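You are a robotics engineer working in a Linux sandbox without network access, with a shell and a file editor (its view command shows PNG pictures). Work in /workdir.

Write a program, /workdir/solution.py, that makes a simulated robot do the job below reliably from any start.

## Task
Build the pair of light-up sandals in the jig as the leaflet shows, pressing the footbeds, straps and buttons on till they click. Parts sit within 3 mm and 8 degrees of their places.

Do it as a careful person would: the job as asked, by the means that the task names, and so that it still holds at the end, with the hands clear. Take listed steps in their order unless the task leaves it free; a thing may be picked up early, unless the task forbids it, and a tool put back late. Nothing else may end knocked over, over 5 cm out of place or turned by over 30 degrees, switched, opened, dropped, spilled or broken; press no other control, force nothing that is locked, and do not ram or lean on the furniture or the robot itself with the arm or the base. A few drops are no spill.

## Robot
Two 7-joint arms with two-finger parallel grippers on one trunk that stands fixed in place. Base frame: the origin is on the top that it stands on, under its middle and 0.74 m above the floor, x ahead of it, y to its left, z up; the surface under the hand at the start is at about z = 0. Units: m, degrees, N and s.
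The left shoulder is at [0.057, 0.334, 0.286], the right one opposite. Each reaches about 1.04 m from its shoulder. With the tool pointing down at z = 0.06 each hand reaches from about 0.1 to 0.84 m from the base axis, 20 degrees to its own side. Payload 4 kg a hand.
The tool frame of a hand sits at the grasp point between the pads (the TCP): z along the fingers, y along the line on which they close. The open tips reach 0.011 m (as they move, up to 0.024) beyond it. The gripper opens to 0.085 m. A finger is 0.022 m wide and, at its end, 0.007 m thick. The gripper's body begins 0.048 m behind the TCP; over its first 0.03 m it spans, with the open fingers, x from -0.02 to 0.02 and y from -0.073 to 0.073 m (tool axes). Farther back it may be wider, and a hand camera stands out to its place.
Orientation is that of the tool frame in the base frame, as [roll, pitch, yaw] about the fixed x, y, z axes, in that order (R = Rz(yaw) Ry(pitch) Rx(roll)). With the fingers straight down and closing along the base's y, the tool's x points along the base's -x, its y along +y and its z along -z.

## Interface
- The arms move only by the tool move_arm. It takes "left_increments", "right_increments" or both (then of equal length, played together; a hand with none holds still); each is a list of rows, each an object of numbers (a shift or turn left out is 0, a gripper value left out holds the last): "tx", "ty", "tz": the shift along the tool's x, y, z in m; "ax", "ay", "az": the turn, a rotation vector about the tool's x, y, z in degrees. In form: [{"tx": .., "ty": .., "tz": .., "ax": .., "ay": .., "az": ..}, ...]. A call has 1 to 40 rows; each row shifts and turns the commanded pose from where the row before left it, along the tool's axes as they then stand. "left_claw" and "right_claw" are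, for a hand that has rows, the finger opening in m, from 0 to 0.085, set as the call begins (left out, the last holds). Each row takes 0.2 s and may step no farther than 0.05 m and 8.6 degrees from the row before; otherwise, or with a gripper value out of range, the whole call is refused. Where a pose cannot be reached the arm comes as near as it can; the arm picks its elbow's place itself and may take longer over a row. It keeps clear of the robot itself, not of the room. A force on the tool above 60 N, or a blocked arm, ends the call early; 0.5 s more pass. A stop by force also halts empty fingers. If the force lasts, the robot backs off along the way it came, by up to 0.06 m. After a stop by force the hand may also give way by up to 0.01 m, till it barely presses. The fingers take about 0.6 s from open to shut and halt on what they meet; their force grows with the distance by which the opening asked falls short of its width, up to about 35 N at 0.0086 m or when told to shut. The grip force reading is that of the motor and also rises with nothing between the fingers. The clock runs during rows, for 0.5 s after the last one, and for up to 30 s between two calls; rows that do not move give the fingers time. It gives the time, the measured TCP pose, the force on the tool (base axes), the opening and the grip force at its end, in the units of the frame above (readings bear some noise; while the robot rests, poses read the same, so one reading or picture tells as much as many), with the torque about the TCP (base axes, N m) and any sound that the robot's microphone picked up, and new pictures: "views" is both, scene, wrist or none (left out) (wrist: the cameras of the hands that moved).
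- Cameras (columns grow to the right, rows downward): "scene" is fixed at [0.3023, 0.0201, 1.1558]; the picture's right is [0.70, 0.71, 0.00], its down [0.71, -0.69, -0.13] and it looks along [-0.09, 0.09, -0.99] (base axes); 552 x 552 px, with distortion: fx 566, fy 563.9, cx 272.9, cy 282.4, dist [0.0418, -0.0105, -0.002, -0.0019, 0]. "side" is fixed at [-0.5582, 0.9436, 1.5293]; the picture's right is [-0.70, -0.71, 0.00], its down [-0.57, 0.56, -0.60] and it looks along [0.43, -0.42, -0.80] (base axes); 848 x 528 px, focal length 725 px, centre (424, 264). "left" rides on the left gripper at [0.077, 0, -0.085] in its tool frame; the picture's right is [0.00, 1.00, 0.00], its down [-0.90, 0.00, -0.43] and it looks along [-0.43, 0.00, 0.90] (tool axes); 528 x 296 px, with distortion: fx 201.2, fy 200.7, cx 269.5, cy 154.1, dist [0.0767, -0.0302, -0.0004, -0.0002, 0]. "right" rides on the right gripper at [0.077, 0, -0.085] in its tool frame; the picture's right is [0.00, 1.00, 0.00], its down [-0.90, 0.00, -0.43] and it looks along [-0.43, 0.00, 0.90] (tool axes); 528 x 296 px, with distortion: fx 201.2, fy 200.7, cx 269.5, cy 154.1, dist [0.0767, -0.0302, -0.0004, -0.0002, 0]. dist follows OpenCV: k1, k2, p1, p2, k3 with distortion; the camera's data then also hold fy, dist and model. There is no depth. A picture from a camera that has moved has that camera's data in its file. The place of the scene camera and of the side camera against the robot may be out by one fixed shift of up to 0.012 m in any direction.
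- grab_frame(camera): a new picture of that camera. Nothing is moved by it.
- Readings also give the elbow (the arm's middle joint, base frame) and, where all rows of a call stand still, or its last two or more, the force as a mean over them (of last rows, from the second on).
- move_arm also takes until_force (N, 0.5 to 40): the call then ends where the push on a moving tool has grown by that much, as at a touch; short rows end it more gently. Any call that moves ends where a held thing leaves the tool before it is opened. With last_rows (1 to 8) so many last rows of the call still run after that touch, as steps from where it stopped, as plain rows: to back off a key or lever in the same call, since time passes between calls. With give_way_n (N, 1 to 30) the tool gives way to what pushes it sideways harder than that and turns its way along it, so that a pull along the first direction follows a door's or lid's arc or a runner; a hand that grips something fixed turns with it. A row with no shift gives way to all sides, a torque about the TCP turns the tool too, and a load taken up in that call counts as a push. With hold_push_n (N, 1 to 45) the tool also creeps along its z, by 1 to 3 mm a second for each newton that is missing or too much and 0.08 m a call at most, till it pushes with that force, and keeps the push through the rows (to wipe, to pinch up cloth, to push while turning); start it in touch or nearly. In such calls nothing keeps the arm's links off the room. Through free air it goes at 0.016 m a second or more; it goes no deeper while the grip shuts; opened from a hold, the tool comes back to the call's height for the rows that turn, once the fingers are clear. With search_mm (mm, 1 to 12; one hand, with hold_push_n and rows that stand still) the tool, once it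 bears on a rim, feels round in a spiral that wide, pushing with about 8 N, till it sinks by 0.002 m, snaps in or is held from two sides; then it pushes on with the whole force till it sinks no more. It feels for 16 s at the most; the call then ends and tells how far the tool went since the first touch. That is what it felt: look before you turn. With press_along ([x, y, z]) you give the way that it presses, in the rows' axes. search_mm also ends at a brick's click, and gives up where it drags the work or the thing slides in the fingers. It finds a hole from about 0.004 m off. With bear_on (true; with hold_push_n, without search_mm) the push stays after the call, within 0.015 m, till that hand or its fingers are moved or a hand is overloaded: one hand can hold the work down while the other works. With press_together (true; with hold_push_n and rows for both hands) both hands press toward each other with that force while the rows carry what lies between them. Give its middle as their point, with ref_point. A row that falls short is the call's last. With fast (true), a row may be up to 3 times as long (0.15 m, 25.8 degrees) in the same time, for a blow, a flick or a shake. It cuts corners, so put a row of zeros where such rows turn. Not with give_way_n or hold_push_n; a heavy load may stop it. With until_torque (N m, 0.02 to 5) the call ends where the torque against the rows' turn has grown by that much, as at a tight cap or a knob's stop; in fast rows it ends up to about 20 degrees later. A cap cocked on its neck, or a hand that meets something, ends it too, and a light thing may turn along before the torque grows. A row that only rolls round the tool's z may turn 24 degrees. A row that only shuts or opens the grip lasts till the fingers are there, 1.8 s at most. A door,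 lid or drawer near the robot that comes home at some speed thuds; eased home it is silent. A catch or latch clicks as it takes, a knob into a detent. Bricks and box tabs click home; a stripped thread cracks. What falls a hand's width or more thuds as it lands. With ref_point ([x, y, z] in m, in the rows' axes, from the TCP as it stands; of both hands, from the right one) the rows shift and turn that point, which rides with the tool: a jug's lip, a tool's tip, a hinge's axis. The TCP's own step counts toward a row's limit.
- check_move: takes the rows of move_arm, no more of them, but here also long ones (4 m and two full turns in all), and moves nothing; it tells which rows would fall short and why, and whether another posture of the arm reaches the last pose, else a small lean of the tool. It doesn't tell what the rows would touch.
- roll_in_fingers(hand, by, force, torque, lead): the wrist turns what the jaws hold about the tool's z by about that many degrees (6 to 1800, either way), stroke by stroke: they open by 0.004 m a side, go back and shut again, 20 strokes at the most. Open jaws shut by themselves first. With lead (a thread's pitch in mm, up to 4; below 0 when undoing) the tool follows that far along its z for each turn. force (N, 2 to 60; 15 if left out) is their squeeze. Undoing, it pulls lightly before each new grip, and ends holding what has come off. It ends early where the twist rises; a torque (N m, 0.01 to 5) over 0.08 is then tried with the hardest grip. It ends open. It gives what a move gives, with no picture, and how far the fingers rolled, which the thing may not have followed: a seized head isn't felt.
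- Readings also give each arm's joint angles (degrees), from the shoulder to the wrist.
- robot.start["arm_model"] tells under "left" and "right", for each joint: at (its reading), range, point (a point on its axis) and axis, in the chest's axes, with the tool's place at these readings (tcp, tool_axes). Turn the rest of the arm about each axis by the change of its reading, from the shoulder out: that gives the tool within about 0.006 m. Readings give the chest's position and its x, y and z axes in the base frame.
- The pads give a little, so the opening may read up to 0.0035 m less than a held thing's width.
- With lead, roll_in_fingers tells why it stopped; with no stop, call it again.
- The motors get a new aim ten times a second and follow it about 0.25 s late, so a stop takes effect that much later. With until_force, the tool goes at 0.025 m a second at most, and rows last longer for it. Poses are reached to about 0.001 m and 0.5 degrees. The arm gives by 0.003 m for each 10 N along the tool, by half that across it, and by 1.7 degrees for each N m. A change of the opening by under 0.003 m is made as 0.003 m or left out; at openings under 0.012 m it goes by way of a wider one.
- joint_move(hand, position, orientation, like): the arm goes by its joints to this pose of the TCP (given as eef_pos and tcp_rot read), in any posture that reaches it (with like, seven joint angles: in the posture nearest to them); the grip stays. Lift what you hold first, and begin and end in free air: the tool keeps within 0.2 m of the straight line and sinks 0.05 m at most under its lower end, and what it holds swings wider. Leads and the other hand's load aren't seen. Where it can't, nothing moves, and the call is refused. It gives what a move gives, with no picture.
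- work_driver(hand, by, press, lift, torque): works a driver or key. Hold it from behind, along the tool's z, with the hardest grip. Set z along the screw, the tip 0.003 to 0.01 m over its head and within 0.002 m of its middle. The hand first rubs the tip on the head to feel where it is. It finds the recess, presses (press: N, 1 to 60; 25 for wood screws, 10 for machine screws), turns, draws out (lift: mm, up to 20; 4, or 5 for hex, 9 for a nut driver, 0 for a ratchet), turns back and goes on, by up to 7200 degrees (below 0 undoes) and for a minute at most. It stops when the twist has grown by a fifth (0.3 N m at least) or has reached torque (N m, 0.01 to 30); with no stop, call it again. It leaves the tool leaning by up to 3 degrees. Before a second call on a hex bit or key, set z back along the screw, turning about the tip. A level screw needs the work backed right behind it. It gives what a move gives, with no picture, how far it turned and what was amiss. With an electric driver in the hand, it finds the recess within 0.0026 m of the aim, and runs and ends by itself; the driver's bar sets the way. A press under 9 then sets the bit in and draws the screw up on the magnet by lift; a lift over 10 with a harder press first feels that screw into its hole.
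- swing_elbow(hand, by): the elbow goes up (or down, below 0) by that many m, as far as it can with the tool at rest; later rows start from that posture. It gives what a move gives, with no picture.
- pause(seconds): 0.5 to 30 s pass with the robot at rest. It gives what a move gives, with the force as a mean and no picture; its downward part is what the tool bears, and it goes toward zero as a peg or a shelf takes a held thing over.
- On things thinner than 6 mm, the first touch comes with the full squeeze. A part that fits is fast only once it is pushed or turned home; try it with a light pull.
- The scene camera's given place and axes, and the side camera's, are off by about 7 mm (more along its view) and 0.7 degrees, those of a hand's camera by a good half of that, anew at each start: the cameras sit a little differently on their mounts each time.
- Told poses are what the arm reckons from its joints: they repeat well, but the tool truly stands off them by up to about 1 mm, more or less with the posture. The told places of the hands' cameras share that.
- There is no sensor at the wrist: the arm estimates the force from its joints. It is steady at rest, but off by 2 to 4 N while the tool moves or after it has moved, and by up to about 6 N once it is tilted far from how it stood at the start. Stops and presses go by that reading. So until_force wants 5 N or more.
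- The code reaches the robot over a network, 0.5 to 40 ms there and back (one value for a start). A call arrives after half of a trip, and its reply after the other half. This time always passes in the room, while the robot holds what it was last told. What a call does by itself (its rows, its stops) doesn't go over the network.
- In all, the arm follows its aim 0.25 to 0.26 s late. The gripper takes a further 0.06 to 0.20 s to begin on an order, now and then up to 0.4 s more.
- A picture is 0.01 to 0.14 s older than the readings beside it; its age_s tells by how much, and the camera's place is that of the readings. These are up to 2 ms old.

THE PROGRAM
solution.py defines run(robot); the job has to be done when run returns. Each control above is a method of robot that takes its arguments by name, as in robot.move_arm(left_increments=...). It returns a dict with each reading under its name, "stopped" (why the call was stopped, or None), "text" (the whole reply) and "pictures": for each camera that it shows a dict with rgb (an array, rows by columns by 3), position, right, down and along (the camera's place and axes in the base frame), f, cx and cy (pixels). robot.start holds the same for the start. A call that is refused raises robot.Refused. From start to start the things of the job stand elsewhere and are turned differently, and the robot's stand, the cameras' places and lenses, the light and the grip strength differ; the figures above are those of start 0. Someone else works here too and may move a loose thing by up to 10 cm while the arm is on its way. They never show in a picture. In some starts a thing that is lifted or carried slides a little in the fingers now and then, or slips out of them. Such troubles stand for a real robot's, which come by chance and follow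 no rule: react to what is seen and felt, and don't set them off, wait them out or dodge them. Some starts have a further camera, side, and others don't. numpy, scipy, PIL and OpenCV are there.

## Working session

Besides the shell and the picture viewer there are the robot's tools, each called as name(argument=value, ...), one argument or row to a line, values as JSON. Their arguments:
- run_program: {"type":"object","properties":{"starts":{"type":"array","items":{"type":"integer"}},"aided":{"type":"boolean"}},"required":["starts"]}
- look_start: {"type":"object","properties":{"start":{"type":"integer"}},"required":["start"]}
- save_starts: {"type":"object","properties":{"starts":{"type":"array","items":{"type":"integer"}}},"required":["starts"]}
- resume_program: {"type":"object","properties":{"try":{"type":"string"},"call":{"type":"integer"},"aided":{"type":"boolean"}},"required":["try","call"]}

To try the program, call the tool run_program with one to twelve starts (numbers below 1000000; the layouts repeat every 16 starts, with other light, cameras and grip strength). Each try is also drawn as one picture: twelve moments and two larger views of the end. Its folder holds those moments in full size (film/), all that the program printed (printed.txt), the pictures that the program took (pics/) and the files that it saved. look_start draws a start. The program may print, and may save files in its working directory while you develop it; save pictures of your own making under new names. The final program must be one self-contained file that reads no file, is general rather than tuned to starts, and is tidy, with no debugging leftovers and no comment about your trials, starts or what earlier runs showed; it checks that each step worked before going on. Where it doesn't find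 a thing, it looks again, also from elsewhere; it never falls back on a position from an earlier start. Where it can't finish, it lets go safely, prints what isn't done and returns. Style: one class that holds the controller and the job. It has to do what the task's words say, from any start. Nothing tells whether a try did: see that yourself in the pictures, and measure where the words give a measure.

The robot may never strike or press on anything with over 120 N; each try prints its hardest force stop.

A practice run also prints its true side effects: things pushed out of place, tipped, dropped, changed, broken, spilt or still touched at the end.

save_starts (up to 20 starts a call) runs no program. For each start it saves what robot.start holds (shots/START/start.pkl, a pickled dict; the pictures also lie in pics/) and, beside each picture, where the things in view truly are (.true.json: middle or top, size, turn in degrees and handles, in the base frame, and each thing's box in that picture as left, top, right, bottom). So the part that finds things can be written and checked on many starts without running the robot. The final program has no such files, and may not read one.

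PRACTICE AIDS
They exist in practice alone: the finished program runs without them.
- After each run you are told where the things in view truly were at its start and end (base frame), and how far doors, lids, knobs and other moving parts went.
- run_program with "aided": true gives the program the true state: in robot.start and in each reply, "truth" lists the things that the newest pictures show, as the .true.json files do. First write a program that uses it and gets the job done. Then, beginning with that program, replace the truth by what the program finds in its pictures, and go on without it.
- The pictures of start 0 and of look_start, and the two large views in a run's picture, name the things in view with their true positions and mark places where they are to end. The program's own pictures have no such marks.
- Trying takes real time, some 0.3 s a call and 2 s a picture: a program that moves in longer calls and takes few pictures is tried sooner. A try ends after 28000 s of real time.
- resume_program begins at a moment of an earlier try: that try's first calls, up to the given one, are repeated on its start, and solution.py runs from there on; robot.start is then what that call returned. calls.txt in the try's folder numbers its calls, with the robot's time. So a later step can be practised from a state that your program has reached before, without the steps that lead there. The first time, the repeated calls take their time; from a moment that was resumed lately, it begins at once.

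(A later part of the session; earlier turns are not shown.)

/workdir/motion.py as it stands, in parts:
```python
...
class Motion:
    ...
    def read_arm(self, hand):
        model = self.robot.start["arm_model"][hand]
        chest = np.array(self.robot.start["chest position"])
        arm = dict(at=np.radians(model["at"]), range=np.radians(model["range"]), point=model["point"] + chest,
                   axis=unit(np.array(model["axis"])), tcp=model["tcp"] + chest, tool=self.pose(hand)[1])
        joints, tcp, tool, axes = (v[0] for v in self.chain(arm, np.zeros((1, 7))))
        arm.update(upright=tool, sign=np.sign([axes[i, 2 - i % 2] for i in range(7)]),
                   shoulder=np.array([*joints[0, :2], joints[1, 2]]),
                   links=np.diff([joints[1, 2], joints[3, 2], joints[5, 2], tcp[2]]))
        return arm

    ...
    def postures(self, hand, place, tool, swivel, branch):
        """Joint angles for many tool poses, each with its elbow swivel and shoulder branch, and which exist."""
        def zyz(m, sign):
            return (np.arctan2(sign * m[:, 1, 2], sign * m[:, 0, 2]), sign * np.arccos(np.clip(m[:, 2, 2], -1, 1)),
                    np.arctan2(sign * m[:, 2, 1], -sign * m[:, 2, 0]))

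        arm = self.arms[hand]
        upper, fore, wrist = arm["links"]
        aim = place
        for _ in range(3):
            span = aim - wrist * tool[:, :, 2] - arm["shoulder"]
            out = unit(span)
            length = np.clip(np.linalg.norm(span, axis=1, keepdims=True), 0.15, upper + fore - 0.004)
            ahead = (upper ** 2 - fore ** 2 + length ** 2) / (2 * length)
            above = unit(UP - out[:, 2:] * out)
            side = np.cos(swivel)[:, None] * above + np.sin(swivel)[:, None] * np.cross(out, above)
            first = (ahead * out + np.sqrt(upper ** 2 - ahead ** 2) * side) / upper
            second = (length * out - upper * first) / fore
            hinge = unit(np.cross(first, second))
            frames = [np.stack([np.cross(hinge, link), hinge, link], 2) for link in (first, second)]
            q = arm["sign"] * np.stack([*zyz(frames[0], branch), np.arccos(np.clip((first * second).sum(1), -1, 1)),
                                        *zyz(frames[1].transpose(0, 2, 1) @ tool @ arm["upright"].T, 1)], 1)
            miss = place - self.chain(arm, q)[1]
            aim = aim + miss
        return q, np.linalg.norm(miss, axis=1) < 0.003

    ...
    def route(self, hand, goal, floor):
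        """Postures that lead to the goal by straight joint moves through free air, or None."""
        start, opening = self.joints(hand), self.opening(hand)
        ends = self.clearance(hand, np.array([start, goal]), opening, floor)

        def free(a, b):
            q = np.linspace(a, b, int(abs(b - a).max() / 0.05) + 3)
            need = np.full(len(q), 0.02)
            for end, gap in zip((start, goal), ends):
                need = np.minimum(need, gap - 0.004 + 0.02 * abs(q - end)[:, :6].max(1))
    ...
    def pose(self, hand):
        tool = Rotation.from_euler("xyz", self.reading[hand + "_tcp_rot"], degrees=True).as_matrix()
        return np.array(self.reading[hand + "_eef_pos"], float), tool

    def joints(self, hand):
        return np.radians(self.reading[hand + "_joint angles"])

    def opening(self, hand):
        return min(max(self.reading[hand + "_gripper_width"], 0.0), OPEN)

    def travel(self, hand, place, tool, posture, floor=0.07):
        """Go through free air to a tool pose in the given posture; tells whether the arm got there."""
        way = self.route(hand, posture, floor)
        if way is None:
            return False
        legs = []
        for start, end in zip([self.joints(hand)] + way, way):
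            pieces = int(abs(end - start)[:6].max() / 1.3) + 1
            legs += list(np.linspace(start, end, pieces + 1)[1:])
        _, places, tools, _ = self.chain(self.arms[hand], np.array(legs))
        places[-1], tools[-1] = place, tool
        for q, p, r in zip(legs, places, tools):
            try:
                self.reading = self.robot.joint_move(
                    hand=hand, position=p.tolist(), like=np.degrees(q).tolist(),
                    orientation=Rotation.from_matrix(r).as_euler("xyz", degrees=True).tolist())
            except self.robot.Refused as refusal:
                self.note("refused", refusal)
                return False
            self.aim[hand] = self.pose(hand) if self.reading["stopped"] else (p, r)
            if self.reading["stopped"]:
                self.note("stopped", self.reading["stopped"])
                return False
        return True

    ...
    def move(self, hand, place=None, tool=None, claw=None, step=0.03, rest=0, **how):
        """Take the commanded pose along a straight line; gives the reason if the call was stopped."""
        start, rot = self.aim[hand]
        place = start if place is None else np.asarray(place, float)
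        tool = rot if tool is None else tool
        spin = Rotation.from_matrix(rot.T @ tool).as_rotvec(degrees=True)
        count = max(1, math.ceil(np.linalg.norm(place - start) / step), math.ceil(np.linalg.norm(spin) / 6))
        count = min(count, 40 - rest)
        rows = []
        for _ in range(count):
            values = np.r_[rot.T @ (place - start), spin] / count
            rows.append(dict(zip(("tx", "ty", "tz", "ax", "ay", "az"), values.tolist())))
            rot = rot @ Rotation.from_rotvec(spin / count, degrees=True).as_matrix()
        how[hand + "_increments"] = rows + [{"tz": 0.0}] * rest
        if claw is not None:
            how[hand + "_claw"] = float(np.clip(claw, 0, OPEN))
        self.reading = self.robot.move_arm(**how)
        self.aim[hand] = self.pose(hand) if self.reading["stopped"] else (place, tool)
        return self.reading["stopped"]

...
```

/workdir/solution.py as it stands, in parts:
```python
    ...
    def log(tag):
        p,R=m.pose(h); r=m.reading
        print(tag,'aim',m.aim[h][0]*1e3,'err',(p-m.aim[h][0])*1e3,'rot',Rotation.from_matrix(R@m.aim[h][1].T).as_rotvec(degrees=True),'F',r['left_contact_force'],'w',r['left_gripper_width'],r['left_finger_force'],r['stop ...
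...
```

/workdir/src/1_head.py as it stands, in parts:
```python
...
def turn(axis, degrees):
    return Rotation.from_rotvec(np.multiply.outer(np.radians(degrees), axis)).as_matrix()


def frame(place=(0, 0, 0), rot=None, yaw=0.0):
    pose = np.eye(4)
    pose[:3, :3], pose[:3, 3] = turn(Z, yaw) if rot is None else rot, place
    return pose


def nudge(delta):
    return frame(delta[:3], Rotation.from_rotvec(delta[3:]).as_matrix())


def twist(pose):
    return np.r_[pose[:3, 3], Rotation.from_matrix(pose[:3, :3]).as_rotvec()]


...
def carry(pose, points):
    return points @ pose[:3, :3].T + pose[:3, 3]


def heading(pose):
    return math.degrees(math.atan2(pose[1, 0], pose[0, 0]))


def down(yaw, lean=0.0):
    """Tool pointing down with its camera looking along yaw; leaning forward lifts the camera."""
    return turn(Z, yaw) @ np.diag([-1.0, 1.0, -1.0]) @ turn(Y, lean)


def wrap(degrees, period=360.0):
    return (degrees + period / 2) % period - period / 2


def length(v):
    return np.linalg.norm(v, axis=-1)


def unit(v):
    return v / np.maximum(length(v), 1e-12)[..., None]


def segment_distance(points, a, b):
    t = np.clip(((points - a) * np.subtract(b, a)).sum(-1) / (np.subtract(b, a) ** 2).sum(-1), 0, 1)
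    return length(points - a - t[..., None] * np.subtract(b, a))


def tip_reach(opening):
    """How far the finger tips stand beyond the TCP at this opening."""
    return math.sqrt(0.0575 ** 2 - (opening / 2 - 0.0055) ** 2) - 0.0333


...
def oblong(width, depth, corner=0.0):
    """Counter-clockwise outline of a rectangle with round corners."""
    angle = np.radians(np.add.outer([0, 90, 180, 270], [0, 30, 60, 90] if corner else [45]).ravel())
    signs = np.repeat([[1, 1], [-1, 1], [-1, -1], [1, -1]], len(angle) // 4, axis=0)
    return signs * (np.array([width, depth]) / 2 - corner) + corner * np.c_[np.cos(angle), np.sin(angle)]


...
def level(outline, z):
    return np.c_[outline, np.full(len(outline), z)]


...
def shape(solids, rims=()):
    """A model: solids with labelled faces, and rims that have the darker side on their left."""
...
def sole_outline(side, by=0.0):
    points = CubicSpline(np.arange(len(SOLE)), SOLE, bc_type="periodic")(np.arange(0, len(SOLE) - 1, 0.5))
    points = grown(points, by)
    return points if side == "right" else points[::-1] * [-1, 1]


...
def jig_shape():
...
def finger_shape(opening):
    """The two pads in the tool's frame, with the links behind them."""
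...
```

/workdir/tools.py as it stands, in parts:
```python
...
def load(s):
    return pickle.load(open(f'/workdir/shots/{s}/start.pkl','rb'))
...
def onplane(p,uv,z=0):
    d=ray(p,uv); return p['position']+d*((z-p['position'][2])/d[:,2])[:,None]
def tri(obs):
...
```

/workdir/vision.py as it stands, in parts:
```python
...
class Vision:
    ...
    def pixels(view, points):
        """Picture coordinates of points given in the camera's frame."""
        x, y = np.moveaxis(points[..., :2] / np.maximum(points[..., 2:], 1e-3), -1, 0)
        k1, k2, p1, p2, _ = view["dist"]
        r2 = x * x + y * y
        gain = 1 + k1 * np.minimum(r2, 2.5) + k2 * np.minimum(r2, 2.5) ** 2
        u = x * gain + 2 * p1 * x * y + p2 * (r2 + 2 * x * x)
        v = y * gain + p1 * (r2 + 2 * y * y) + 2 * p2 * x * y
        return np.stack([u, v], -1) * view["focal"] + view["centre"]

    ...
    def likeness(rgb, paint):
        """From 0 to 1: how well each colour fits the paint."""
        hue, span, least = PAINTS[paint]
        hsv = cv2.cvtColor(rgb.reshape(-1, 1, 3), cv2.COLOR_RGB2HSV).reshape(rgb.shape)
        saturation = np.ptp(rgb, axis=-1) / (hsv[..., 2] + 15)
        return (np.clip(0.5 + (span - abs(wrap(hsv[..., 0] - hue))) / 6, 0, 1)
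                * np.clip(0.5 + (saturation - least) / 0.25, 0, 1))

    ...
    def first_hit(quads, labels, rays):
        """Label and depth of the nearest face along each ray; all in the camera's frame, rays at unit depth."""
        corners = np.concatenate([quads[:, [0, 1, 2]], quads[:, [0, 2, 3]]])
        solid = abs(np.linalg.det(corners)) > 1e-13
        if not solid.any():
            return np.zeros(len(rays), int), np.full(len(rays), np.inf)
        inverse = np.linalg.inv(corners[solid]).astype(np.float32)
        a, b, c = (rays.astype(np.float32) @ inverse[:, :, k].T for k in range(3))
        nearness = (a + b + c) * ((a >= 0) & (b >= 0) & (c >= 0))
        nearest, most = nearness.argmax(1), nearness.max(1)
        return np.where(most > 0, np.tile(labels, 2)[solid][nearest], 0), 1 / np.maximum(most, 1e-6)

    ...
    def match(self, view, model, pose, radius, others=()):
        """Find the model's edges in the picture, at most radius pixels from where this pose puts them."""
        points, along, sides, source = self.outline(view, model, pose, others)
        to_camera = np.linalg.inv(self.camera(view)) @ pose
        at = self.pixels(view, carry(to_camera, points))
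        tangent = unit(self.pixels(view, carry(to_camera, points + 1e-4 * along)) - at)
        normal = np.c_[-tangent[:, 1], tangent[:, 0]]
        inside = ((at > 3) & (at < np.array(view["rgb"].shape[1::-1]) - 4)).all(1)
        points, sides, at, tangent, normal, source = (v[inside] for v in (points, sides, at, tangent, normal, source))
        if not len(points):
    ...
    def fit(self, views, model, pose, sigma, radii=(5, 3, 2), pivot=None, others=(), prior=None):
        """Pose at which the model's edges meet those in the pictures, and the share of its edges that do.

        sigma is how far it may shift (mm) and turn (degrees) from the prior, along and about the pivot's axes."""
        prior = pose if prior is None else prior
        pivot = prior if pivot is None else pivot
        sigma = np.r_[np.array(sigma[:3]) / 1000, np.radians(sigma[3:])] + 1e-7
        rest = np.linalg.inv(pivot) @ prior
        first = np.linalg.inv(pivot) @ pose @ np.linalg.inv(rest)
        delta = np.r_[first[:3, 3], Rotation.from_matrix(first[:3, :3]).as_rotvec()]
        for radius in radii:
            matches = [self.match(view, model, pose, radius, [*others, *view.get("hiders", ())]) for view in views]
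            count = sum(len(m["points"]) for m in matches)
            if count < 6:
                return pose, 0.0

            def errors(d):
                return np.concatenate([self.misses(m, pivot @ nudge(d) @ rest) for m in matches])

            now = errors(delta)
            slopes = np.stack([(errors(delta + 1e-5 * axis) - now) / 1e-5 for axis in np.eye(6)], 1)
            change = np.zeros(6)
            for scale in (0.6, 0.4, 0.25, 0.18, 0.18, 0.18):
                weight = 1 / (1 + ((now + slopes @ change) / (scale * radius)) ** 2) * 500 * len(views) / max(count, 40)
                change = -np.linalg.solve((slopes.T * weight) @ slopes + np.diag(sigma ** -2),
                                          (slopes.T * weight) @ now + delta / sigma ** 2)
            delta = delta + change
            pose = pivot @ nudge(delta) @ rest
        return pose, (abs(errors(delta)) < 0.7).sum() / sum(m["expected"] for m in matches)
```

View /workdir/tmp/a.png

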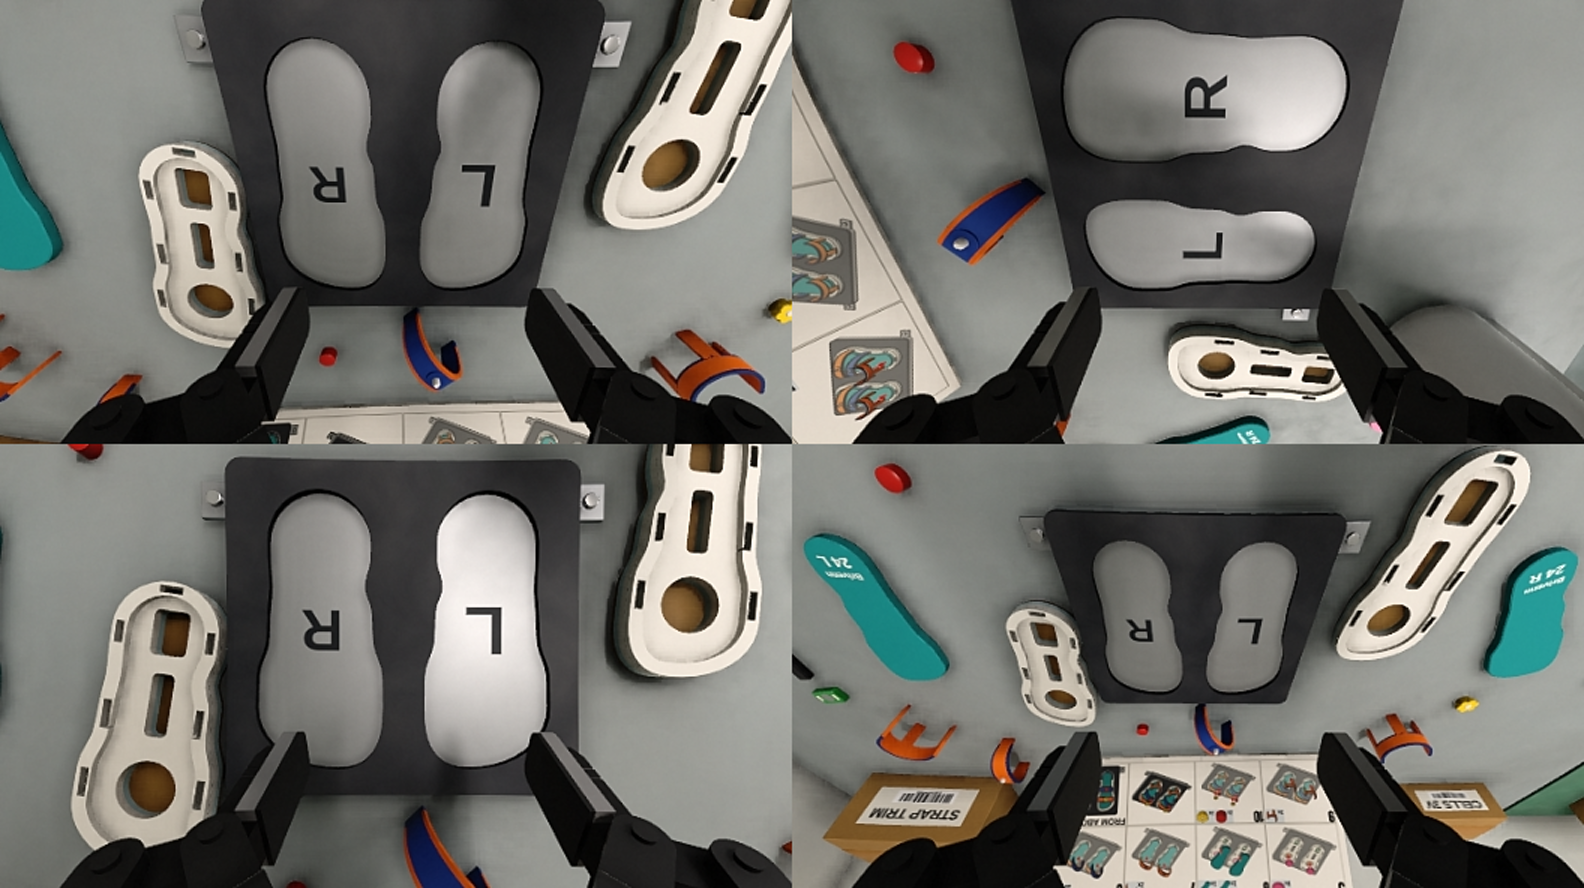

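```bash
cd /workdir && cat > src/3_motion.py <<'EOF'
    # ------------------------------------------------------------ kinematics

    def read_arm(self, hand):
        model = self.robot.start["arm_model"][hand]
        chest = np.array(self.robot.start["chest position"])
        arm = dict(at=np.radians(model["at"]), range=np.radians(model["range"]), point=model["point"] + chest,
                   axis=unit(np.array(model["axis"])), tool=frame(model["tcp"] + chest, self.tool(hand)[:3, :3]))
        joints, axes, tool = (v[0] for v in self.chain(arm, np.zeros((1, 7))))
        return dict(arm, upright=tool[:3, :3], sign=np.sign([axes[i, 2 - i % 2] for i in range(7)]),
                    shoulder=np.array([*joints[0, :2], joints[1, 2]]),
                    links=np.diff([*joints[[1, 3, 5], 2], tool[2, 3]]))

    @staticmethod
    def chain(arm, q):
        """Places and axes of the joints, and the tool's pose, for many postures."""
        moved, points, axes = np.tile(np.eye(4), (len(q), 1, 1)), [], []
        for i, (point, axis) in enumerate(zip(arm["point"], arm["axis"])):
            points.append(moved[:, :3, :3] @ point + moved[:, :3, 3])
            axes.append(moved[:, :3, :3] @ axis)
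            moved[:, :3, :3] = moved[:, :3, :3] @ turn(axis, np.degrees(q[:, i] - arm["at"][i]))
            moved[:, :3, 3] = points[-1] - moved[:, :3, :3] @ point
        return np.stack(points, 1), np.stack(axes, 1), moved @ arm["tool"]

    def postures(self, hand, tools, swivel, branch):
        """Joint angles for many tool poses, each with its elbow swivel and shoulder branch, and which exist."""
        def zyz(m, sign):
            return (np.arctan2(sign * m[:, 1, 2], sign * m[:, 0, 2]), sign * np.arccos(np.clip(m[:, 2, 2], -1, 1)),
                    np.arctan2(sign * m[:, 2, 1], -sign * m[:, 2, 0]))

        arm = self.arms[hand]
        upper, fore, wrist = arm["links"]
        span = tools[:, :3, 3] - wrist * tools[:, :3, 2] - arm["shoulder"]
        for _ in range(3):
            out, far = unit(span), np.clip(length(span), 0.15, upper + fore - 0.004)[:, None]
            ahead = (upper ** 2 - fore ** 2 + far ** 2) / (2 * far)
            above = unit(Z - out[:, 2:] * out)
            side = np.cos(swivel)[:, None] * above + np.sin(swivel)[:, None] * np.cross(out, above)
            first = (ahead * out + np.sqrt(upper ** 2 - ahead ** 2) * side) / upper
            second = (far * out - upper * first) / fore
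            hinge = unit(np.cross(first, second))
            frames = [np.stack([np.cross(hinge, link), hinge, link], 2) for link in (first, second)]
            hand_turn = frames[1].transpose(0, 2, 1) @ tools[:, :3, :3] @ arm["upright"].T
            q = arm["sign"] * np.stack([*zyz(frames[0], branch), np.arccos(np.clip((first * second).sum(1), -1, 1)),
                                        *zyz(hand_turn, 1)], 1)
            miss = (tools - self.chain(arm, q)[2])[:, :3, 3]
            span = span + miss
        return q, length(miss) < 0.003

    # ------------------------------------------------------------ clearance

    def balls(self, hand, q, opening):
        """The arm as balls: 6 on the upper arm, 5 on the forearm, then the hand with its camera and load."""
        joints, _, tools = self.chain(self.arms[hand], q)
        share = np.linspace(0, 1, 6)[:, None]
        upper = joints[:, 1:2] * (1 - share) + joints[:, 3:4] * share
        fore = joints[:, 3:4] * (1 - share[1:]) + joints[:, 5:6] * share[1:]
        half, tip = opening / 2, tip_reach(opening)
        body = [(0, 0, -0.25, 0.042), (0, 0, -0.2, 0.044), (0, 0, -0.15, 0.044), (0, 0, -0.1, 0.04),
                (0.082, 0, -0.096, 0.022), (0.055, 0, -0.115, 0.02), (-0.04, 0, -0.125, 0.028)]
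        for side in (-1, 1):
            body += [(0.05, side * 0.022, -0.165, 0.028), (0, side * 0.05, -0.062, 0.024),
                     (0, side * (half + 0.012), tip - 0.045, 0.017), (0, side * (half + 0.002), tip - 0.011, 0.011)]
        if self.held and self.held["hand"] == hand:
            dots = self.held["kind"]["model"]["dots"]
            body += [(*dot, 0.002) for dot in carry(self.held["grip"], dots[::len(dots) // 16 + 1])]
        body = np.array(body)
        hand_balls = body[:, :3] @ tools[:, :3, :3].transpose(0, 2, 1) + tools[:, None, :3, 3]
        radii = np.r_[0.06, 0.05, 0.047, 0.047, 0.05, 0.062, 0.046, 0.044, 0.04, 0.04, 0.052, body[:, 3]]
        return np.concatenate([upper, fore, hand_balls], 1), radii

    def room_gap(self, points, columns=SIDES):
        """Distance from the walls, the leaflet, the boxes behind it, the camera pole and the arms' columns."""
        across, ahead, z = np.moveaxis(carry(inv(self.jig), points), -1, 0)
        leaflet = np.maximum.reduce([0.9 * (0.2 - ahead) + 0.44 * z, abs(across) - 0.25, z - 0.3])
        gaps = [0.615 - across, 0.48 - ahead, leaflet, np.maximum(0.31 - ahead, z - 0.13),
                segment_distance(points, -0.05 * Z, 0.04 * Z) - 0.05,
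                segment_distance(points, (-0.06, 0, 0.09), (0.05, 0, 0.09)) - 0.033,
                segment_distance(points, (0.016, 0, 0.1), (-0.2, 0, 0.9)) - 0.022]
        shoulders = [self.arms[hand]["shoulder"] for hand in columns]
        return np.minimum.reduce(gaps + [segment_distance(points, top * [1, 1, 0], top) - 0.048 for top in shoulders])

    def clearance(self, hand, q, opening, floor):
        """Least distance of each posture from the room, a level floor, itself and the other arm at rest."""
        centres, radii = self.balls(hand, q, opening)
        other = self.other(hand)
        gaps = np.c_[self.room_gap(centres[:, :9], [other]), self.room_gap(centres[:, 9:])]
        others, other_radii = self.resting[other]
        gaps = np.minimum.reduce([gaps, centres[..., 2] - floor,
                                  (length(centres[:, :, None] - others[0]) - other_radii).min(2)])
        own = length(centres[:, 10:, None] - centres[:, None, :3]) - radii[:3]
        gaps[:, 10:] = np.minimum(gaps[:, 10:], own.min(2))
        return (gaps - radii)[:, 1:].min(1)

    def rank(self, hand, paths, opening, floor=-0.05):
        """For each path of tool poses: its cost, infinite if the arm can't follow it, and the posture to begin in."""
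        paths = np.array(paths)
        swivels = np.radians([0, -12, 12, -26, 26, -42, 42, -60, 60])
        index, swivel, branch = (v.ravel() for v in np.meshgrid(np.arange(len(paths)), swivels, [1, -1]))
        cost, first, limits = 1.5 * swivel ** 2, None, self.arms[hand]["range"]
        costs, starts = np.full(len(paths), np.inf), np.zeros((len(paths), 7))
        for step in range(paths.shape[1]):
            q, keep = self.postures(hand, paths[index, step], swivel, branch)
            first = q if first is None else first
            slack = np.degrees(np.minimum(q - limits[:, 0], limits[:, 1] - q))
            keep &= (slack.min(1) > 2) & (slack[:, ::2].min(1) > 8) & (abs(q - first).max(1) < 1.2)
            gap = np.zeros(len(q))
            if keep.any():
                gap[keep] = self.clearance(hand, q[keep], opening, floor)
            keep &= gap > 0.006
            if not keep.any():
                return costs, starts
            cost = cost + 0.5 * (np.exp(-gap.clip(0) / 0.015) + np.exp(-slack.min(1).clip(0) / 5)
                                 + np.exp(-abs(q[:, 5]) / 0.15))
            index, swivel, branch, first, cost = (v[keep] for v in (index, swivel, branch, first, cost))
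        cost = cost + 0.05 * abs(first - self.joints(hand)).sum(1)
        order = np.argsort(-cost)
        costs[index[order]], starts[index[order]] = cost[order], first[order]
        return costs, starts

    def route(self, hand, goal):
        """Postures that lead to the goal by straight joint moves through free air, or None."""
        start, opening = self.joints(hand), self.opening(hand)
        ends = self.clearance(hand, np.array([start, goal]), opening, TRAVEL_FLOOR - 0.02)

        def free(a, b):
            q = np.linspace(a, b, int(abs(b - a).max() / 0.05) + 3)
            need = np.full(len(q), 0.02)
            for end, gap in zip((start, goal), ends):
                need = np.minimum(need, gap - 0.004 + 0.02 * abs(q - end)[:, :6].max(1))
            return (self.clearance(hand, q, opening, TRAVEL_FLOOR - 0.02) >= need).all()

        if free(start, goal):
            return [goal]
        limits = self.arms[hand]["range"]
        spread = np.array([0.5, 0.35, 0.4, 0.35, 0.3, 0.3, 0.6])
        heads, tails = [], []
        for attempt in range(600):
            via = start + self.random.uniform() * (goal - start)
            via = np.clip(via + self.random.normal(0, spread) * min(0.15 + attempt / 100, 1.5),
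                          limits[:, 0] + 0.1, limits[:, 1] - 0.1)
            if (self.chain(self.arms[hand], via[None])[2][0, 2, 2] > -0.6
                    or self.clearance(hand, via[None], opening, TRAVEL_FLOOR)[0] < 0.02):
                continue
            head, tail = free(start, via), free(via, goal)
            if head and tail:
                return [via, goal]
            if attempt > 60 and (head or tail):
                for far in (tails if head else heads)[-6:]:
                    if free(via, far):
                        return [via, far, goal] if head else [far, via, goal]
                (heads if head else tails).append(via)
        return None

    # ------------------------------------------------------------ moving

    @staticmethod
    def other(hand):
        return SIDES[1 - SIDES.index(hand)]

    def tool(self, hand):
        rot = Rotation.from_euler("xyz", self.reading[hand + "_tcp_rot"], degrees=True).as_matrix()
        return frame(self.reading[hand + "_eef_pos"], rot)

    def joints(self, hand):
        return np.radians(self.reading[hand + "_joint angles"])

    def opening(self, hand):
        return min(max(self.reading[hand + "_gripper_width"], 0.0), OPEN)

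    def note(self, *words):
        print(f"[{self.reading['time']:.0f} s]", *words)

    def travel(self, hand, tool, posture):
        """Go through free air to a tool pose in the given posture; tells whether the arm got there."""
        if self.active not in (None, hand):
            self.park(self.active)
        self.active = hand
        way = self.route(hand, posture)
        if way is None:
            return False
        legs = []
        for start, end in zip([self.joints(hand)] + way, way):
            legs += list(np.linspace(start, end, int(abs(end - start)[:6].max() / 1.3) + 2)[1:])
        for q, pose in zip(legs, [*self.chain(self.arms[hand], np.array(legs))[2][:-1], tool]):
            try:
                self.reading = self.robot.joint_move(
                    hand=hand, position=pose[:3, 3].tolist(), like=np.degrees(q).tolist(),
                    orientation=Rotation.from_matrix(pose[:3, :3]).as_euler("xyz", degrees=True).tolist())
            except self.robot.Refused as refusal:
                self.note("move refused:", refusal)
                return False
            self.aim[hand] = self.tool(hand) if self.reading["stopped"] else pose
            if self.reading["stopped"]:
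                self.note("move stopped:", self.reading["stopped"])
                return False
        return True

    def reach(self, hands, paths, extra=0.0, floor=-0.05):
        """Travel to the start of the cheapest path that one of the hands can follow; gives hand and path or None."""
        options = []
        for hand in hands:
            costs, starts = self.rank(hand, paths, self.opening(hand), floor)
            costs = costs + extra + 0.4 * (hand != self.active)
            options += [(costs[i], hand, i, starts[i]) for i in np.flatnonzero(np.isfinite(costs))]
        for _, hand, index, posture in sorted(options, key=lambda option: option[0])[:5]:
            if self.travel(hand, paths[index][0], posture):
                return hand, index
        return None

    def park(self, hand):
        """Hold the hand high in front of its own column, out of the other arm's way."""
        outward = 1 if hand == "left" else 0
        base = self.arms[hand]["shoulder"] * [1, 1, 0]
        spots = [[frame(base + turn(Z, bearing) @ [0.27, 0, height], down(bearing))]
                 for height in (0.6, 0.45) for bearing in (25 * outward, 0, -20, 20)]
        self.reach([hand], spots, extra=np.arange(len(spots)))
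        self.resting[hand] = self.balls(hand, self.joints(hand)[None], OPEN)
        self.active = None

    def play(self, hand, poses, claw=None, **how):
        """Take the commanded pose through these poses, one row each; gives the reason if the call was stopped."""
        rows = []
        for last, pose in zip([self.aim[hand], *poses], poses):
            step = twist(inv(last) @ pose)
            rows.append(dict(zip(("tx", "ty", "tz", "ax", "ay", "az"), [*step[:3], *np.degrees(step[3:])])))
        how[hand + "_increments"] = [{key: float(value) for key, value in row.items()} for row in rows]
        if claw is not None:
            how[hand + "_claw"] = float(np.clip(claw, 0, OPEN))
        self.reading = self.robot.move_arm(**how)
        self.aim[hand] = self.tool(hand) if self.reading["stopped"] else poses[-1]
        return self.reading["stopped"]

    def move(self, hand, goal=None, step=0.02, rest=0, **how):
        """Take the commanded pose to the goal along a straight line, then stand still for `rest` rows."""
        start = self.aim[hand]
        way = np.zeros(6) if goal is None else twist(inv(start) @ goal)
        count = min(math.ceil(max(length(way[:3]) / step, length(way[3:]) / 0.1, 1)), 40 - rest)
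        poses = [start @ nudge(way * (k + 1) / count) for k in range(count)]
        return self.play(hand, poses + poses[-1:] * rest, **how)

EOF
cat > src/4_vision.py <<'EOF'
    # ------------------------------------------------------------ pictures

    def as_view(self, name, picture):
        axes = np.array([picture[key] for key in ("right", "down", "along")], float).T
        rgb = picture["rgb"].astype(np.float32)
        flat = rgb[:int(len(rgb) * 0.6):3, ::3].reshape(-1, 3)
        grey = flat[(np.ptp(flat, axis=1) < 0.25 * flat.max(1)) & (flat.min(1) > 50) & (flat.max(1) < 235)]
        cast = np.median(grey / grey.mean(1, keepdims=True), axis=0) if len(grey) > 500 else np.ones(3)
        view = dict(name=name, rgb=(rgb / cast).astype(np.float32), hiders=[],
                    camera=frame(picture["position"], Rotation.from_matrix(axes).as_matrix()),
                    focal=np.array([picture["f"], picture.get("fy", picture["f"])]),
                    centre=np.array([picture["cx"], picture["cy"]]), dist=np.array(picture.get("dist", [0.0] * 5)))
        if name in SIDES:
            tool = view["camera"] @ inv(self.told_mount[name])
            view.update(tool=tool, camera=tool @ self.mount[name], hiders=[(finger_shape(self.opening(name)), tool)])
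        return view

    def look(self, camera):
        return self.as_view(camera, self.robot.grab_frame(camera=camera)["pictures"][camera])

    @staticmethod
    def pixels(view, points):
        """Picture coordinates of points given in the camera's frame."""
        x, y = np.moveaxis(points[..., :2] / np.maximum(points[..., 2:], 1e-3), -1, 0)
        k1, k2, p1, p2, _ = view["dist"]
        r2 = np.minimum(x * x + y * y, 2.5)
        gain = 1 + k1 * r2 + k2 * r2 ** 2
        u = x * gain + 2 * p1 * x * y + p2 * (r2 + 2 * x * x)
        v = y * gain + p1 * (r2 + 2 * y * y) + 2 * p2 * x * y
        return np.stack([u, v], -1) * view["focal"] + view["centre"]

    def project(self, view, points):
        return self.pixels(view, carry(inv(view["camera"]), points))

    def on_level(self, view, spot, z):
        """The point at height z that this spot of the picture shows."""
        ray = np.array([0.0, 0.0, 1.0])
        for _ in range(8):
            ray[:2] += (spot - self.pixels(view, ray)) / view["focal"]
        ray, eye = view["camera"][:3, :3] @ ray, view["camera"][:3, 3]
        return eye + ray * (z - eye[2]) / min(ray[2], -0.05)

    @staticmethod
    def likeness(rgb, paint):
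        """From 0 to 1: how well each colour fits the paint."""
        hue, span, least = PAINTS[paint]
        hsv = cv2.cvtColor(rgb.reshape(-1, 1, 3), cv2.COLOR_RGB2HSV).reshape(rgb.shape)
        saturation = hsv[..., 1] * hsv[..., 2] / (hsv[..., 2] + 15)
        return (np.clip(0.5 + (span - abs(wrap(hsv[..., 0] - hue))) / 6, 0, 1)
                * np.clip(0.5 + (saturation - least) / 0.25, 0, 1))

    @staticmethod
    def facing(quads):
        normal = np.cross(quads[:, 2] - quads[:, 0], quads[:, 3] - quads[:, 1])
        return (normal * quads.mean(1)).sum(1) < -1e-14

    def draw(self, view, things, window=None, zoom=1):
        """Label picture of (model, pose) pairs; window is (left, top, width, height)."""
        left, top, width, height = window or (0, 0, *view["rgb"].shape[1::-1])
        canvas = np.zeros((height * zoom, width * zoom), np.uint8)
        quads = np.concatenate([carry(inv(view["camera"]) @ pose, model["quads"]) for model, pose in things])
        labels = np.concatenate([model["labels"] for model, _ in things])
        shown = np.flatnonzero(self.facing(quads) & (quads[..., 2].min(1) > 0.005))
        corners = (self.pixels(view, quads).clip(-3000, 3000) - [left - 0.5, top - 0.5]) * zoom - 0.5
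        corners = np.round(corners * 16).astype(np.int32)
        for i in shown[np.argsort(-length(quads[shown].mean(1)))]:
            cv2.fillConvexPoly(canvas, corners[i], int(labels[i]), shift=4)
        return canvas

    # ------------------------------------------------------------ fitting models to edges

    @staticmethod
    def first_hit(quads, labels, rays):
        """Label and depth of the nearest face along each ray; all in the camera's frame, rays at unit depth."""
        corners = np.concatenate([quads[:, [0, 1, 2]], quads[:, [0, 2, 3]]])
        solid = abs(np.linalg.det(corners)) > 1e-13
        if not solid.any():
            return np.zeros(len(rays), int), np.full(len(rays), np.inf)
        inverse = inv(corners[solid]).astype(np.float32)
        a, b, c = (rays.astype(np.float32) @ inverse[:, :, k].T for k in range(3))
        nearness = (a + b + c) * ((a >= 0) & (b >= 0) & (c >= 0))
        nearest, most = nearness.argmax(1), nearness.max(1)
        return np.where(most > 0, np.tile(labels, 2)[solid][nearest], 0), 1 / np.maximum(most, 1e-6)

    def outline(self, view, model, pose, others):
        """Points on the edges that the model shows, their directions, and the labels on their two sides.

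        The poses of the model and of the others, which may hide it, are in the camera's frame."""
        quads, labels = carry(pose, model["quads"]), model["labels"]
        front = self.facing(quads)
        drawn = (front & (labels != HIDDEN))[:, None] & (~front[model["twins"]]
                                                         | (labels[model["twins"]] < labels[:, None]))
        lines = np.stack([model["quads"], np.roll(model["quads"], -1, 1)], 2)[drawn]
        lines, solid_count = np.concatenate([lines, model["rims"]]), len(lines)
        ends = carry(pose, lines)
        spans = length(np.diff(self.pixels(view, ends), axis=1)[:, 0]) * (ends[..., 2].min(1) > 0.02)
        marks = np.r_[0, np.cumsum(np.minimum(spans, 400))]
        stations = np.arange(0.7, marks[-1], max(1.5, marks[-1] / 450))
        which = np.searchsorted(marks, stations) - 1
        share = ((stations - marks[which]) / np.diff(marks)[which])[:, None]
        points = lines[which, 0] * (1 - share) + lines[which, 1] * share
        along = unit(lines[which, 1] - lines[which, 0])
        seen, ahead = carry(pose, points), carry(pose, points + 1e-4 * along)
        rays = seen / seen[:, 2:]
        across = np.cross(unit(ahead / ahead[:, 2:] - rays), Z) / view["focal"][0]
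        quads, labels = [quads[front]], [labels[front]]
        for other, other_pose in others:
            faces = carry(other_pose, other["quads"])
            quads.append(faces[self.facing(faces)])
            labels.append(np.full(len(quads[-1]), HIDDEN))
        probes = np.concatenate([rays + k * across for k in (0.03, -0.03, 1.6, -1.6)])
        hit, depth = (v.reshape(4, -1) for v in self.first_hit(np.concatenate(quads), np.concatenate(labels), probes))
        is_rim, covered = which >= solid_count, depth < seen[:, 2] - 0.0007
        keep = ~covered[:2].any(0) & ~(covered & (hit == HIDDEN)).any(0)
        hit[hit == HIDDEN] = 0
        keep &= np.where(is_rim, ~covered.any(0), (hit[0] != hit[1]) & (hit[0] == hit[2]) & (hit[1] == hit[3]))
        at = self.pixels(view, seen)
        keep &= ((at > 3) & (at < np.array(view["rgb"].shape[1::-1]) - 4)).all(1)
        sides = np.where(is_rim, [[LABELS.index("dark")], [0]], hit[:2]).T
        return points[keep], along[keep], sides[keep]

    def match(self, view, model, pose, others, radius):
        """Find the model's edges in the picture, at most radius pixels from where this pose puts them."""
        points, along, sides = self.outline(view, model, pose, others)
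        at = self.pixels(view, carry(pose, points))
        tangent = unit(self.pixels(view, carry(pose, points + 1e-4 * along)) - at)
        normal = np.c_[-tangent[:, 1], tangent[:, 0]]
        if not len(points):
            return points, at, normal, 0
        steps = np.arange(-radius - 2, radius + 2.1, 0.5)
        spots = (at[:, None] + steps[:, None] * normal[:, None]).astype(np.float32)
        profile = sum(cv2.remap(view["rgb"], spots + np.float32(k * tangent[:, None]), None, cv2.INTER_CUBIC,
                                borderMode=cv2.BORDER_REPLICATE) for k in (-0.7, 0, 0.7)).clip(0) / 3
        grey = profile.mean(2)
        shade, tint = np.log(grey + 12), profile - grey[..., None]
        sharpness, chroma = abs(grey[:, 2:] - grey[:, :-2]), length(tint[:, 2:] - tint[:, :-2])
        strength = np.zeros_like(grey[:, 4:-4])
        for code in set(sides.ravel()) - {0}:
            for side, sign in ((0, 1), (1, -1)):
                rows = sides[:, side] == code
                if LABELS[code] not in PAINTS:
                    rows &= sides.max(1) < HIDDEN
                    rise = shade[rows, 5:-3] - shade[rows, 3:-5]
                    strength[rows] = rise * sign * (5 if LABELS[code] == "dark" else -5)
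                elif rows.any():
                    fit = self.likeness(profile[rows], LABELS[code])
                    step = np.clip(sign * (fit[:, 1:-7] - fit[:, 7:-1]), 0, 1)
                    strength[rows] = np.maximum(strength[rows], step * chroma[rows, 3:-3] / 25)
                    sharpness[rows] = chroma[rows]
        peaks = np.where(sharpness[:, 3:-3] >= np.maximum(sharpness[:, 2:-4], sharpness[:, 4:-2]), strength, 0)
        best = (np.sqrt(peaks.clip(0)) * np.exp(-0.5 * (steps[4:-4] / radius) ** 2)).argmax(1)
        rows = np.arange(len(best))
        before, peak, after = (sharpness[rows, best + k] for k in (2, 3, 4))
        offset = steps[best + 4] + 0.25 * (after - before) / np.maximum(2 * peak - before - after, 1e-6)
        found = peaks[rows, best] > 0.25
        return points[found], (at + offset[:, None] * normal)[found], normal[found], len(points)

    def adjust(self, scene, sigma, radii):
        """Parameters at which the scene's edges meet those in the pictures, and the share of its edges that do.

        scene(parameters) lists (view, camera, model, pose, others); sigma is how far each parameter may stray."""
        delta = np.zeros(len(sigma))
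        for radius in radii:
            matches = [self.match(view, model, inv(camera) @ pose, [(m, inv(camera) @ p) for m, p in others], radius)
                       for view, camera, model, pose, others in scene(delta)]
            count = sum(len(points) for points, *_ in matches)
            if count < 6:
                return delta, 0.0

            def misses(d):
                return np.concatenate([
                    ((self.pixels(view, carry(inv(camera) @ pose, points)) - at) * normal).sum(1)
                    for (view, camera, _, pose, _), (points, at, normal, _) in zip(scene(d), matches)])

            now, change = misses(delta), np.zeros(len(sigma))
            slopes = np.stack([(misses(delta + 1e-5 * axis) - now) / 1e-5 for axis in np.eye(len(sigma))], 1)
            for scale in (0.6, 0.4, 0.25, 0.18, 0.18, 0.18):
                weight = 500 * len(matches) / max(count, 40) / (1 + ((now + slopes @ change) / (scale * radius)) ** 2)
                change = -np.linalg.solve((slopes.T * weight) @ slopes + np.diag(sigma ** -2),
                                          (slopes.T * weight) @ now + delta / sigma ** 2)
            delta = delta + change
        return delta, (abs(misses(delta)) < 0.7).sum() / sum(expected for *_, expected in matches)

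    def fit(self, view, model, pose, spread, radii=(5, 3, 2), pivot=None, others=()):
        """Pose at which the model meets the picture, and how well it does.

        spread is how far it may shift (mm) and turn (degrees), along and about the axes of the pivot."""
        pivot = frame(pose[:3, 3]) if pivot is None else pivot
        rest, others = inv(pivot) @ pose, [*others, *view["hiders"]]
        sigma = np.r_[np.array(spread[:3]) / 1000, np.radians(spread[3:])] + 1e-7
        delta, quality = self.adjust(lambda d: [(view, view["camera"], model, pivot @ nudge(d) @ rest, others)],
                                     sigma, radii)
        return pivot @ nudge(delta) @ rest, quality

EOF
cat > src/2_class.py <<'EOF'
class Cobbler:
    def __init__(self, robot):
        self.robot = robot
        self.reading = robot.start
        self.random = np.random.default_rng(0)
        self.held = None
        self.active = None
        self.arms = {hand: self.read_arm(hand) for hand in SIDES}
        self.aim = {hand: self.tool(hand) for hand in SIDES}
        self.resting = {hand: self.balls(hand, self.joints(hand)[None], OPEN) for hand in SIDES}
        self.told_mount = {hand: CAMERA for hand in SIDES}
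        self.mount = dict(self.told_mount)
        self.jig_model = jig_shape()
        self.jig = None

EOF
cat > src/5_find.py <<'EOF'
    # ------------------------------------------------------------ finding the jig

    def spot_jig(self, view):
        """The jig's rough pose in this picture and its score: a dark plate with two light nests."""
        cell = 0.004
        xs, ys = np.arange(-0.1, 0.65, cell), np.arange(-0.6, 0.6, cell)
        grid = np.stack([*np.meshgrid(xs, ys), np.full((len(ys), len(xs)), JIG_TOP / 1000)], -1)
        rgb = cv2.remap(view["rgb"], self.project(view, grid).astype(np.float32), None, cv2.INTER_LINEAR)
        grey = rgb.max(2)
        seen = grey > 0
        if seen.mean() < 0.05:
            return 0.0, None
        dark = np.clip(3.6 - 5 * grey / np.median(grey[seen]), -1, 1) * seen
        best = 0.0, None
        for yaw in range(-102, -77, 3):
            def area(outline):
                corners = level(outline, 0) @ turn(Z, yaw).T / (1000 * cell) + 50
                return cv2.fillPoly(np.zeros((101, 101), np.float32), [np.int32(np.round(corners[:, :2]))], 1)

            plate, around = area(oblong(*np.multiply(JIG_HALF, 2))), area(oblong(*np.multiply(JIG_HALF, 2.3)))
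            nests = sum(area(sole_outline(side) + [x, 0]) for side, x in NEST_X.items())
            pattern = sum(weight * mask / mask.sum() for weight, mask in
                          ((0.5, plate - nests), (-0.3, nests), (-0.2, around - plate)))
            score = cv2.filter2D(dark, -1, pattern, borderType=cv2.BORDER_CONSTANT)
            row, column = np.unravel_index(score.argmax(), score.shape)
            if score.max() > best[0]:
                best = float(score.max()), frame([xs[column], ys[row], 0], yaw=yaw)
        return best

EOF
cat > build.py <<'EOF'
import glob
open('/workdir/main.py','w').write(''.join(open(f).read() for f in sorted(glob.glob('/workdir/src/*.py'))).rstrip()+'\n')
EOF
cat > t1.py <<'EOF'
import tools, types, time
from main import *
np.set_printoptions(precision=3,suppress=True,linewidth=200)
for s in range(16):
    st=tools.load(s); c=Cobbler(types.SimpleNamespace(start=st)); out=[]
    for n,p in st['pictures'].items():
        v=c.as_view(n,p); sc,P=c.spot_jig(v)
        out.append(f"{n} {sc:.2f} "+(f"{P[:2,3]} {heading(P):.0f}" if P is not None else ''))
        if n in SIDES and s<2: print(twist(inv(c.tool(n))@v['tool'])*1e3)
    print(s,' | '.join(out))
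EOF
python3 build.py && python3 t1.py
```

```text
[ 0.299 -0.467 -0.298  0.277  0.     1.013]
[-0.127 -0.114  0.071 -0.101  0.894 -0.139]
0 scene 0.75 [0.276 0.172] -90 | right 0.31 [0.276 0.164] -90 | left 0.25 [0.28  0.176] -93 | side 0.26 [0.288 0.176] -93
[ 0.418  0.106 -0.28   1.089 -1.52  -1.101]
[-0.049 -0.539 -0.032  0.143 -0.     0.355]
1 scene 0.78 [0.284 0.064] -90 | right 0.18 [ 0.564 -0.52 ] -93 | left 0.43 [0.272 0.072] -90 | side 0.29 [0.288 0.176] -93
2 scene 0.78 [0.28  0.068] -90 | right 0.29 [0.276 0.068] -90 | left 0.29 [0.276 0.072] -90 | side 0.30 [0.28 0.08] -93
3 scene 0.73 [ 0.208 -0.088] -90 | right 0.20 [ 0.588 -0.228] -90 | left 0.40 [ 0.228 -0.08 ] -90 | side 0.46 [ 0.204 -0.084] -90
4 scene 0.81 [ 0.268 -0.032] -90 | right 0.24 [ 0.276 -0.032] -90 | left 0.36 [ 0.28  -0.032] -90 | side 0.60 [ 0.272 -0.044] -90
5 scene 0.72 [ 0.288 -0.06 ] -90 | right 0.21 [ 0.344 -0.292] -96 | left 0.56 [ 0.268 -0.076] -90 | side 0.55 [ 0.288 -0.096] -90
6 scene 0.80 [ 0.272 -0.12 ] -90 | right 0.19 [ 0.384 -0.228] -84 | left 0.52 [ 0.276 -0.128] -90 | side 0.67 [ 0.292 -0.112] -90
7 scene 0.77 [ 0.24  -0.064] -90 | right 0.14 [ 0.56  -0.336] -87 | left 0.41 [ 0.224 -0.08 ] -90 | side 0.45 [ 0.232 -0.092] -90
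8 scene 0.61 [0.288 0.064] -90 | right 0.60 [0.28  0.068] -93 | left 0.20 [0.28  0.072] -90 | side 0.33 [0.292 0.06 ] -90
9 scene 0.76 [ 0.204 -0.176] -90 | right 0.18 [ 0.588 -0.46 ] -78 | left 0.13 [0.452 0.2  ] -84 | side 0.55 [ 0.208 -0.176] -90
10 scene 0.76 [ 0.276 -0.12 ] -90 | right 0.17 [ 0.648 -0.408] -78 | left 0.14 [ 0.468 -0.364] -87 | side 0.66 [ 0.284 -0.148] -90
11 scene 0.56 [ 0.272 -0.036] -90 | right 0.19 [ 0.376 -0.14 ] -90 | left 0.10 [ 0.368 -0.224] -90 | side 0.22 [ 0.14  -0.296] -84
12 scene 0.82 [0.264 0.076] -90 | right 0.31 [0.272 0.08 ] -90 | left 0.28 [0.268 0.072] -90 | side 0.63 [0.256 0.06 ] -90
13 scene 0.41 [ 0.288 -0.048] -90 | right 0.19 [ 0.276 -0.152] -90 | left 0.61 [ 0.272 -0.028] -90 | side 0.63 [ 0.28  -0.012] -90
14 scene 0.53 [0.252 0.02 ] -90 | right 0.45 [0.272 0.016] -90 | left 0.40 [0.28 0.02] -90 | side 0.83 [0.288 0.02 ] -90
15 scene 0.65 [0.268 0.176] -90 | right 0.51 [0.272 0.176] -90 | left 0.15 [0.592 0.272] -84 | side 0.54 [0.276 0.18 ] -87
```

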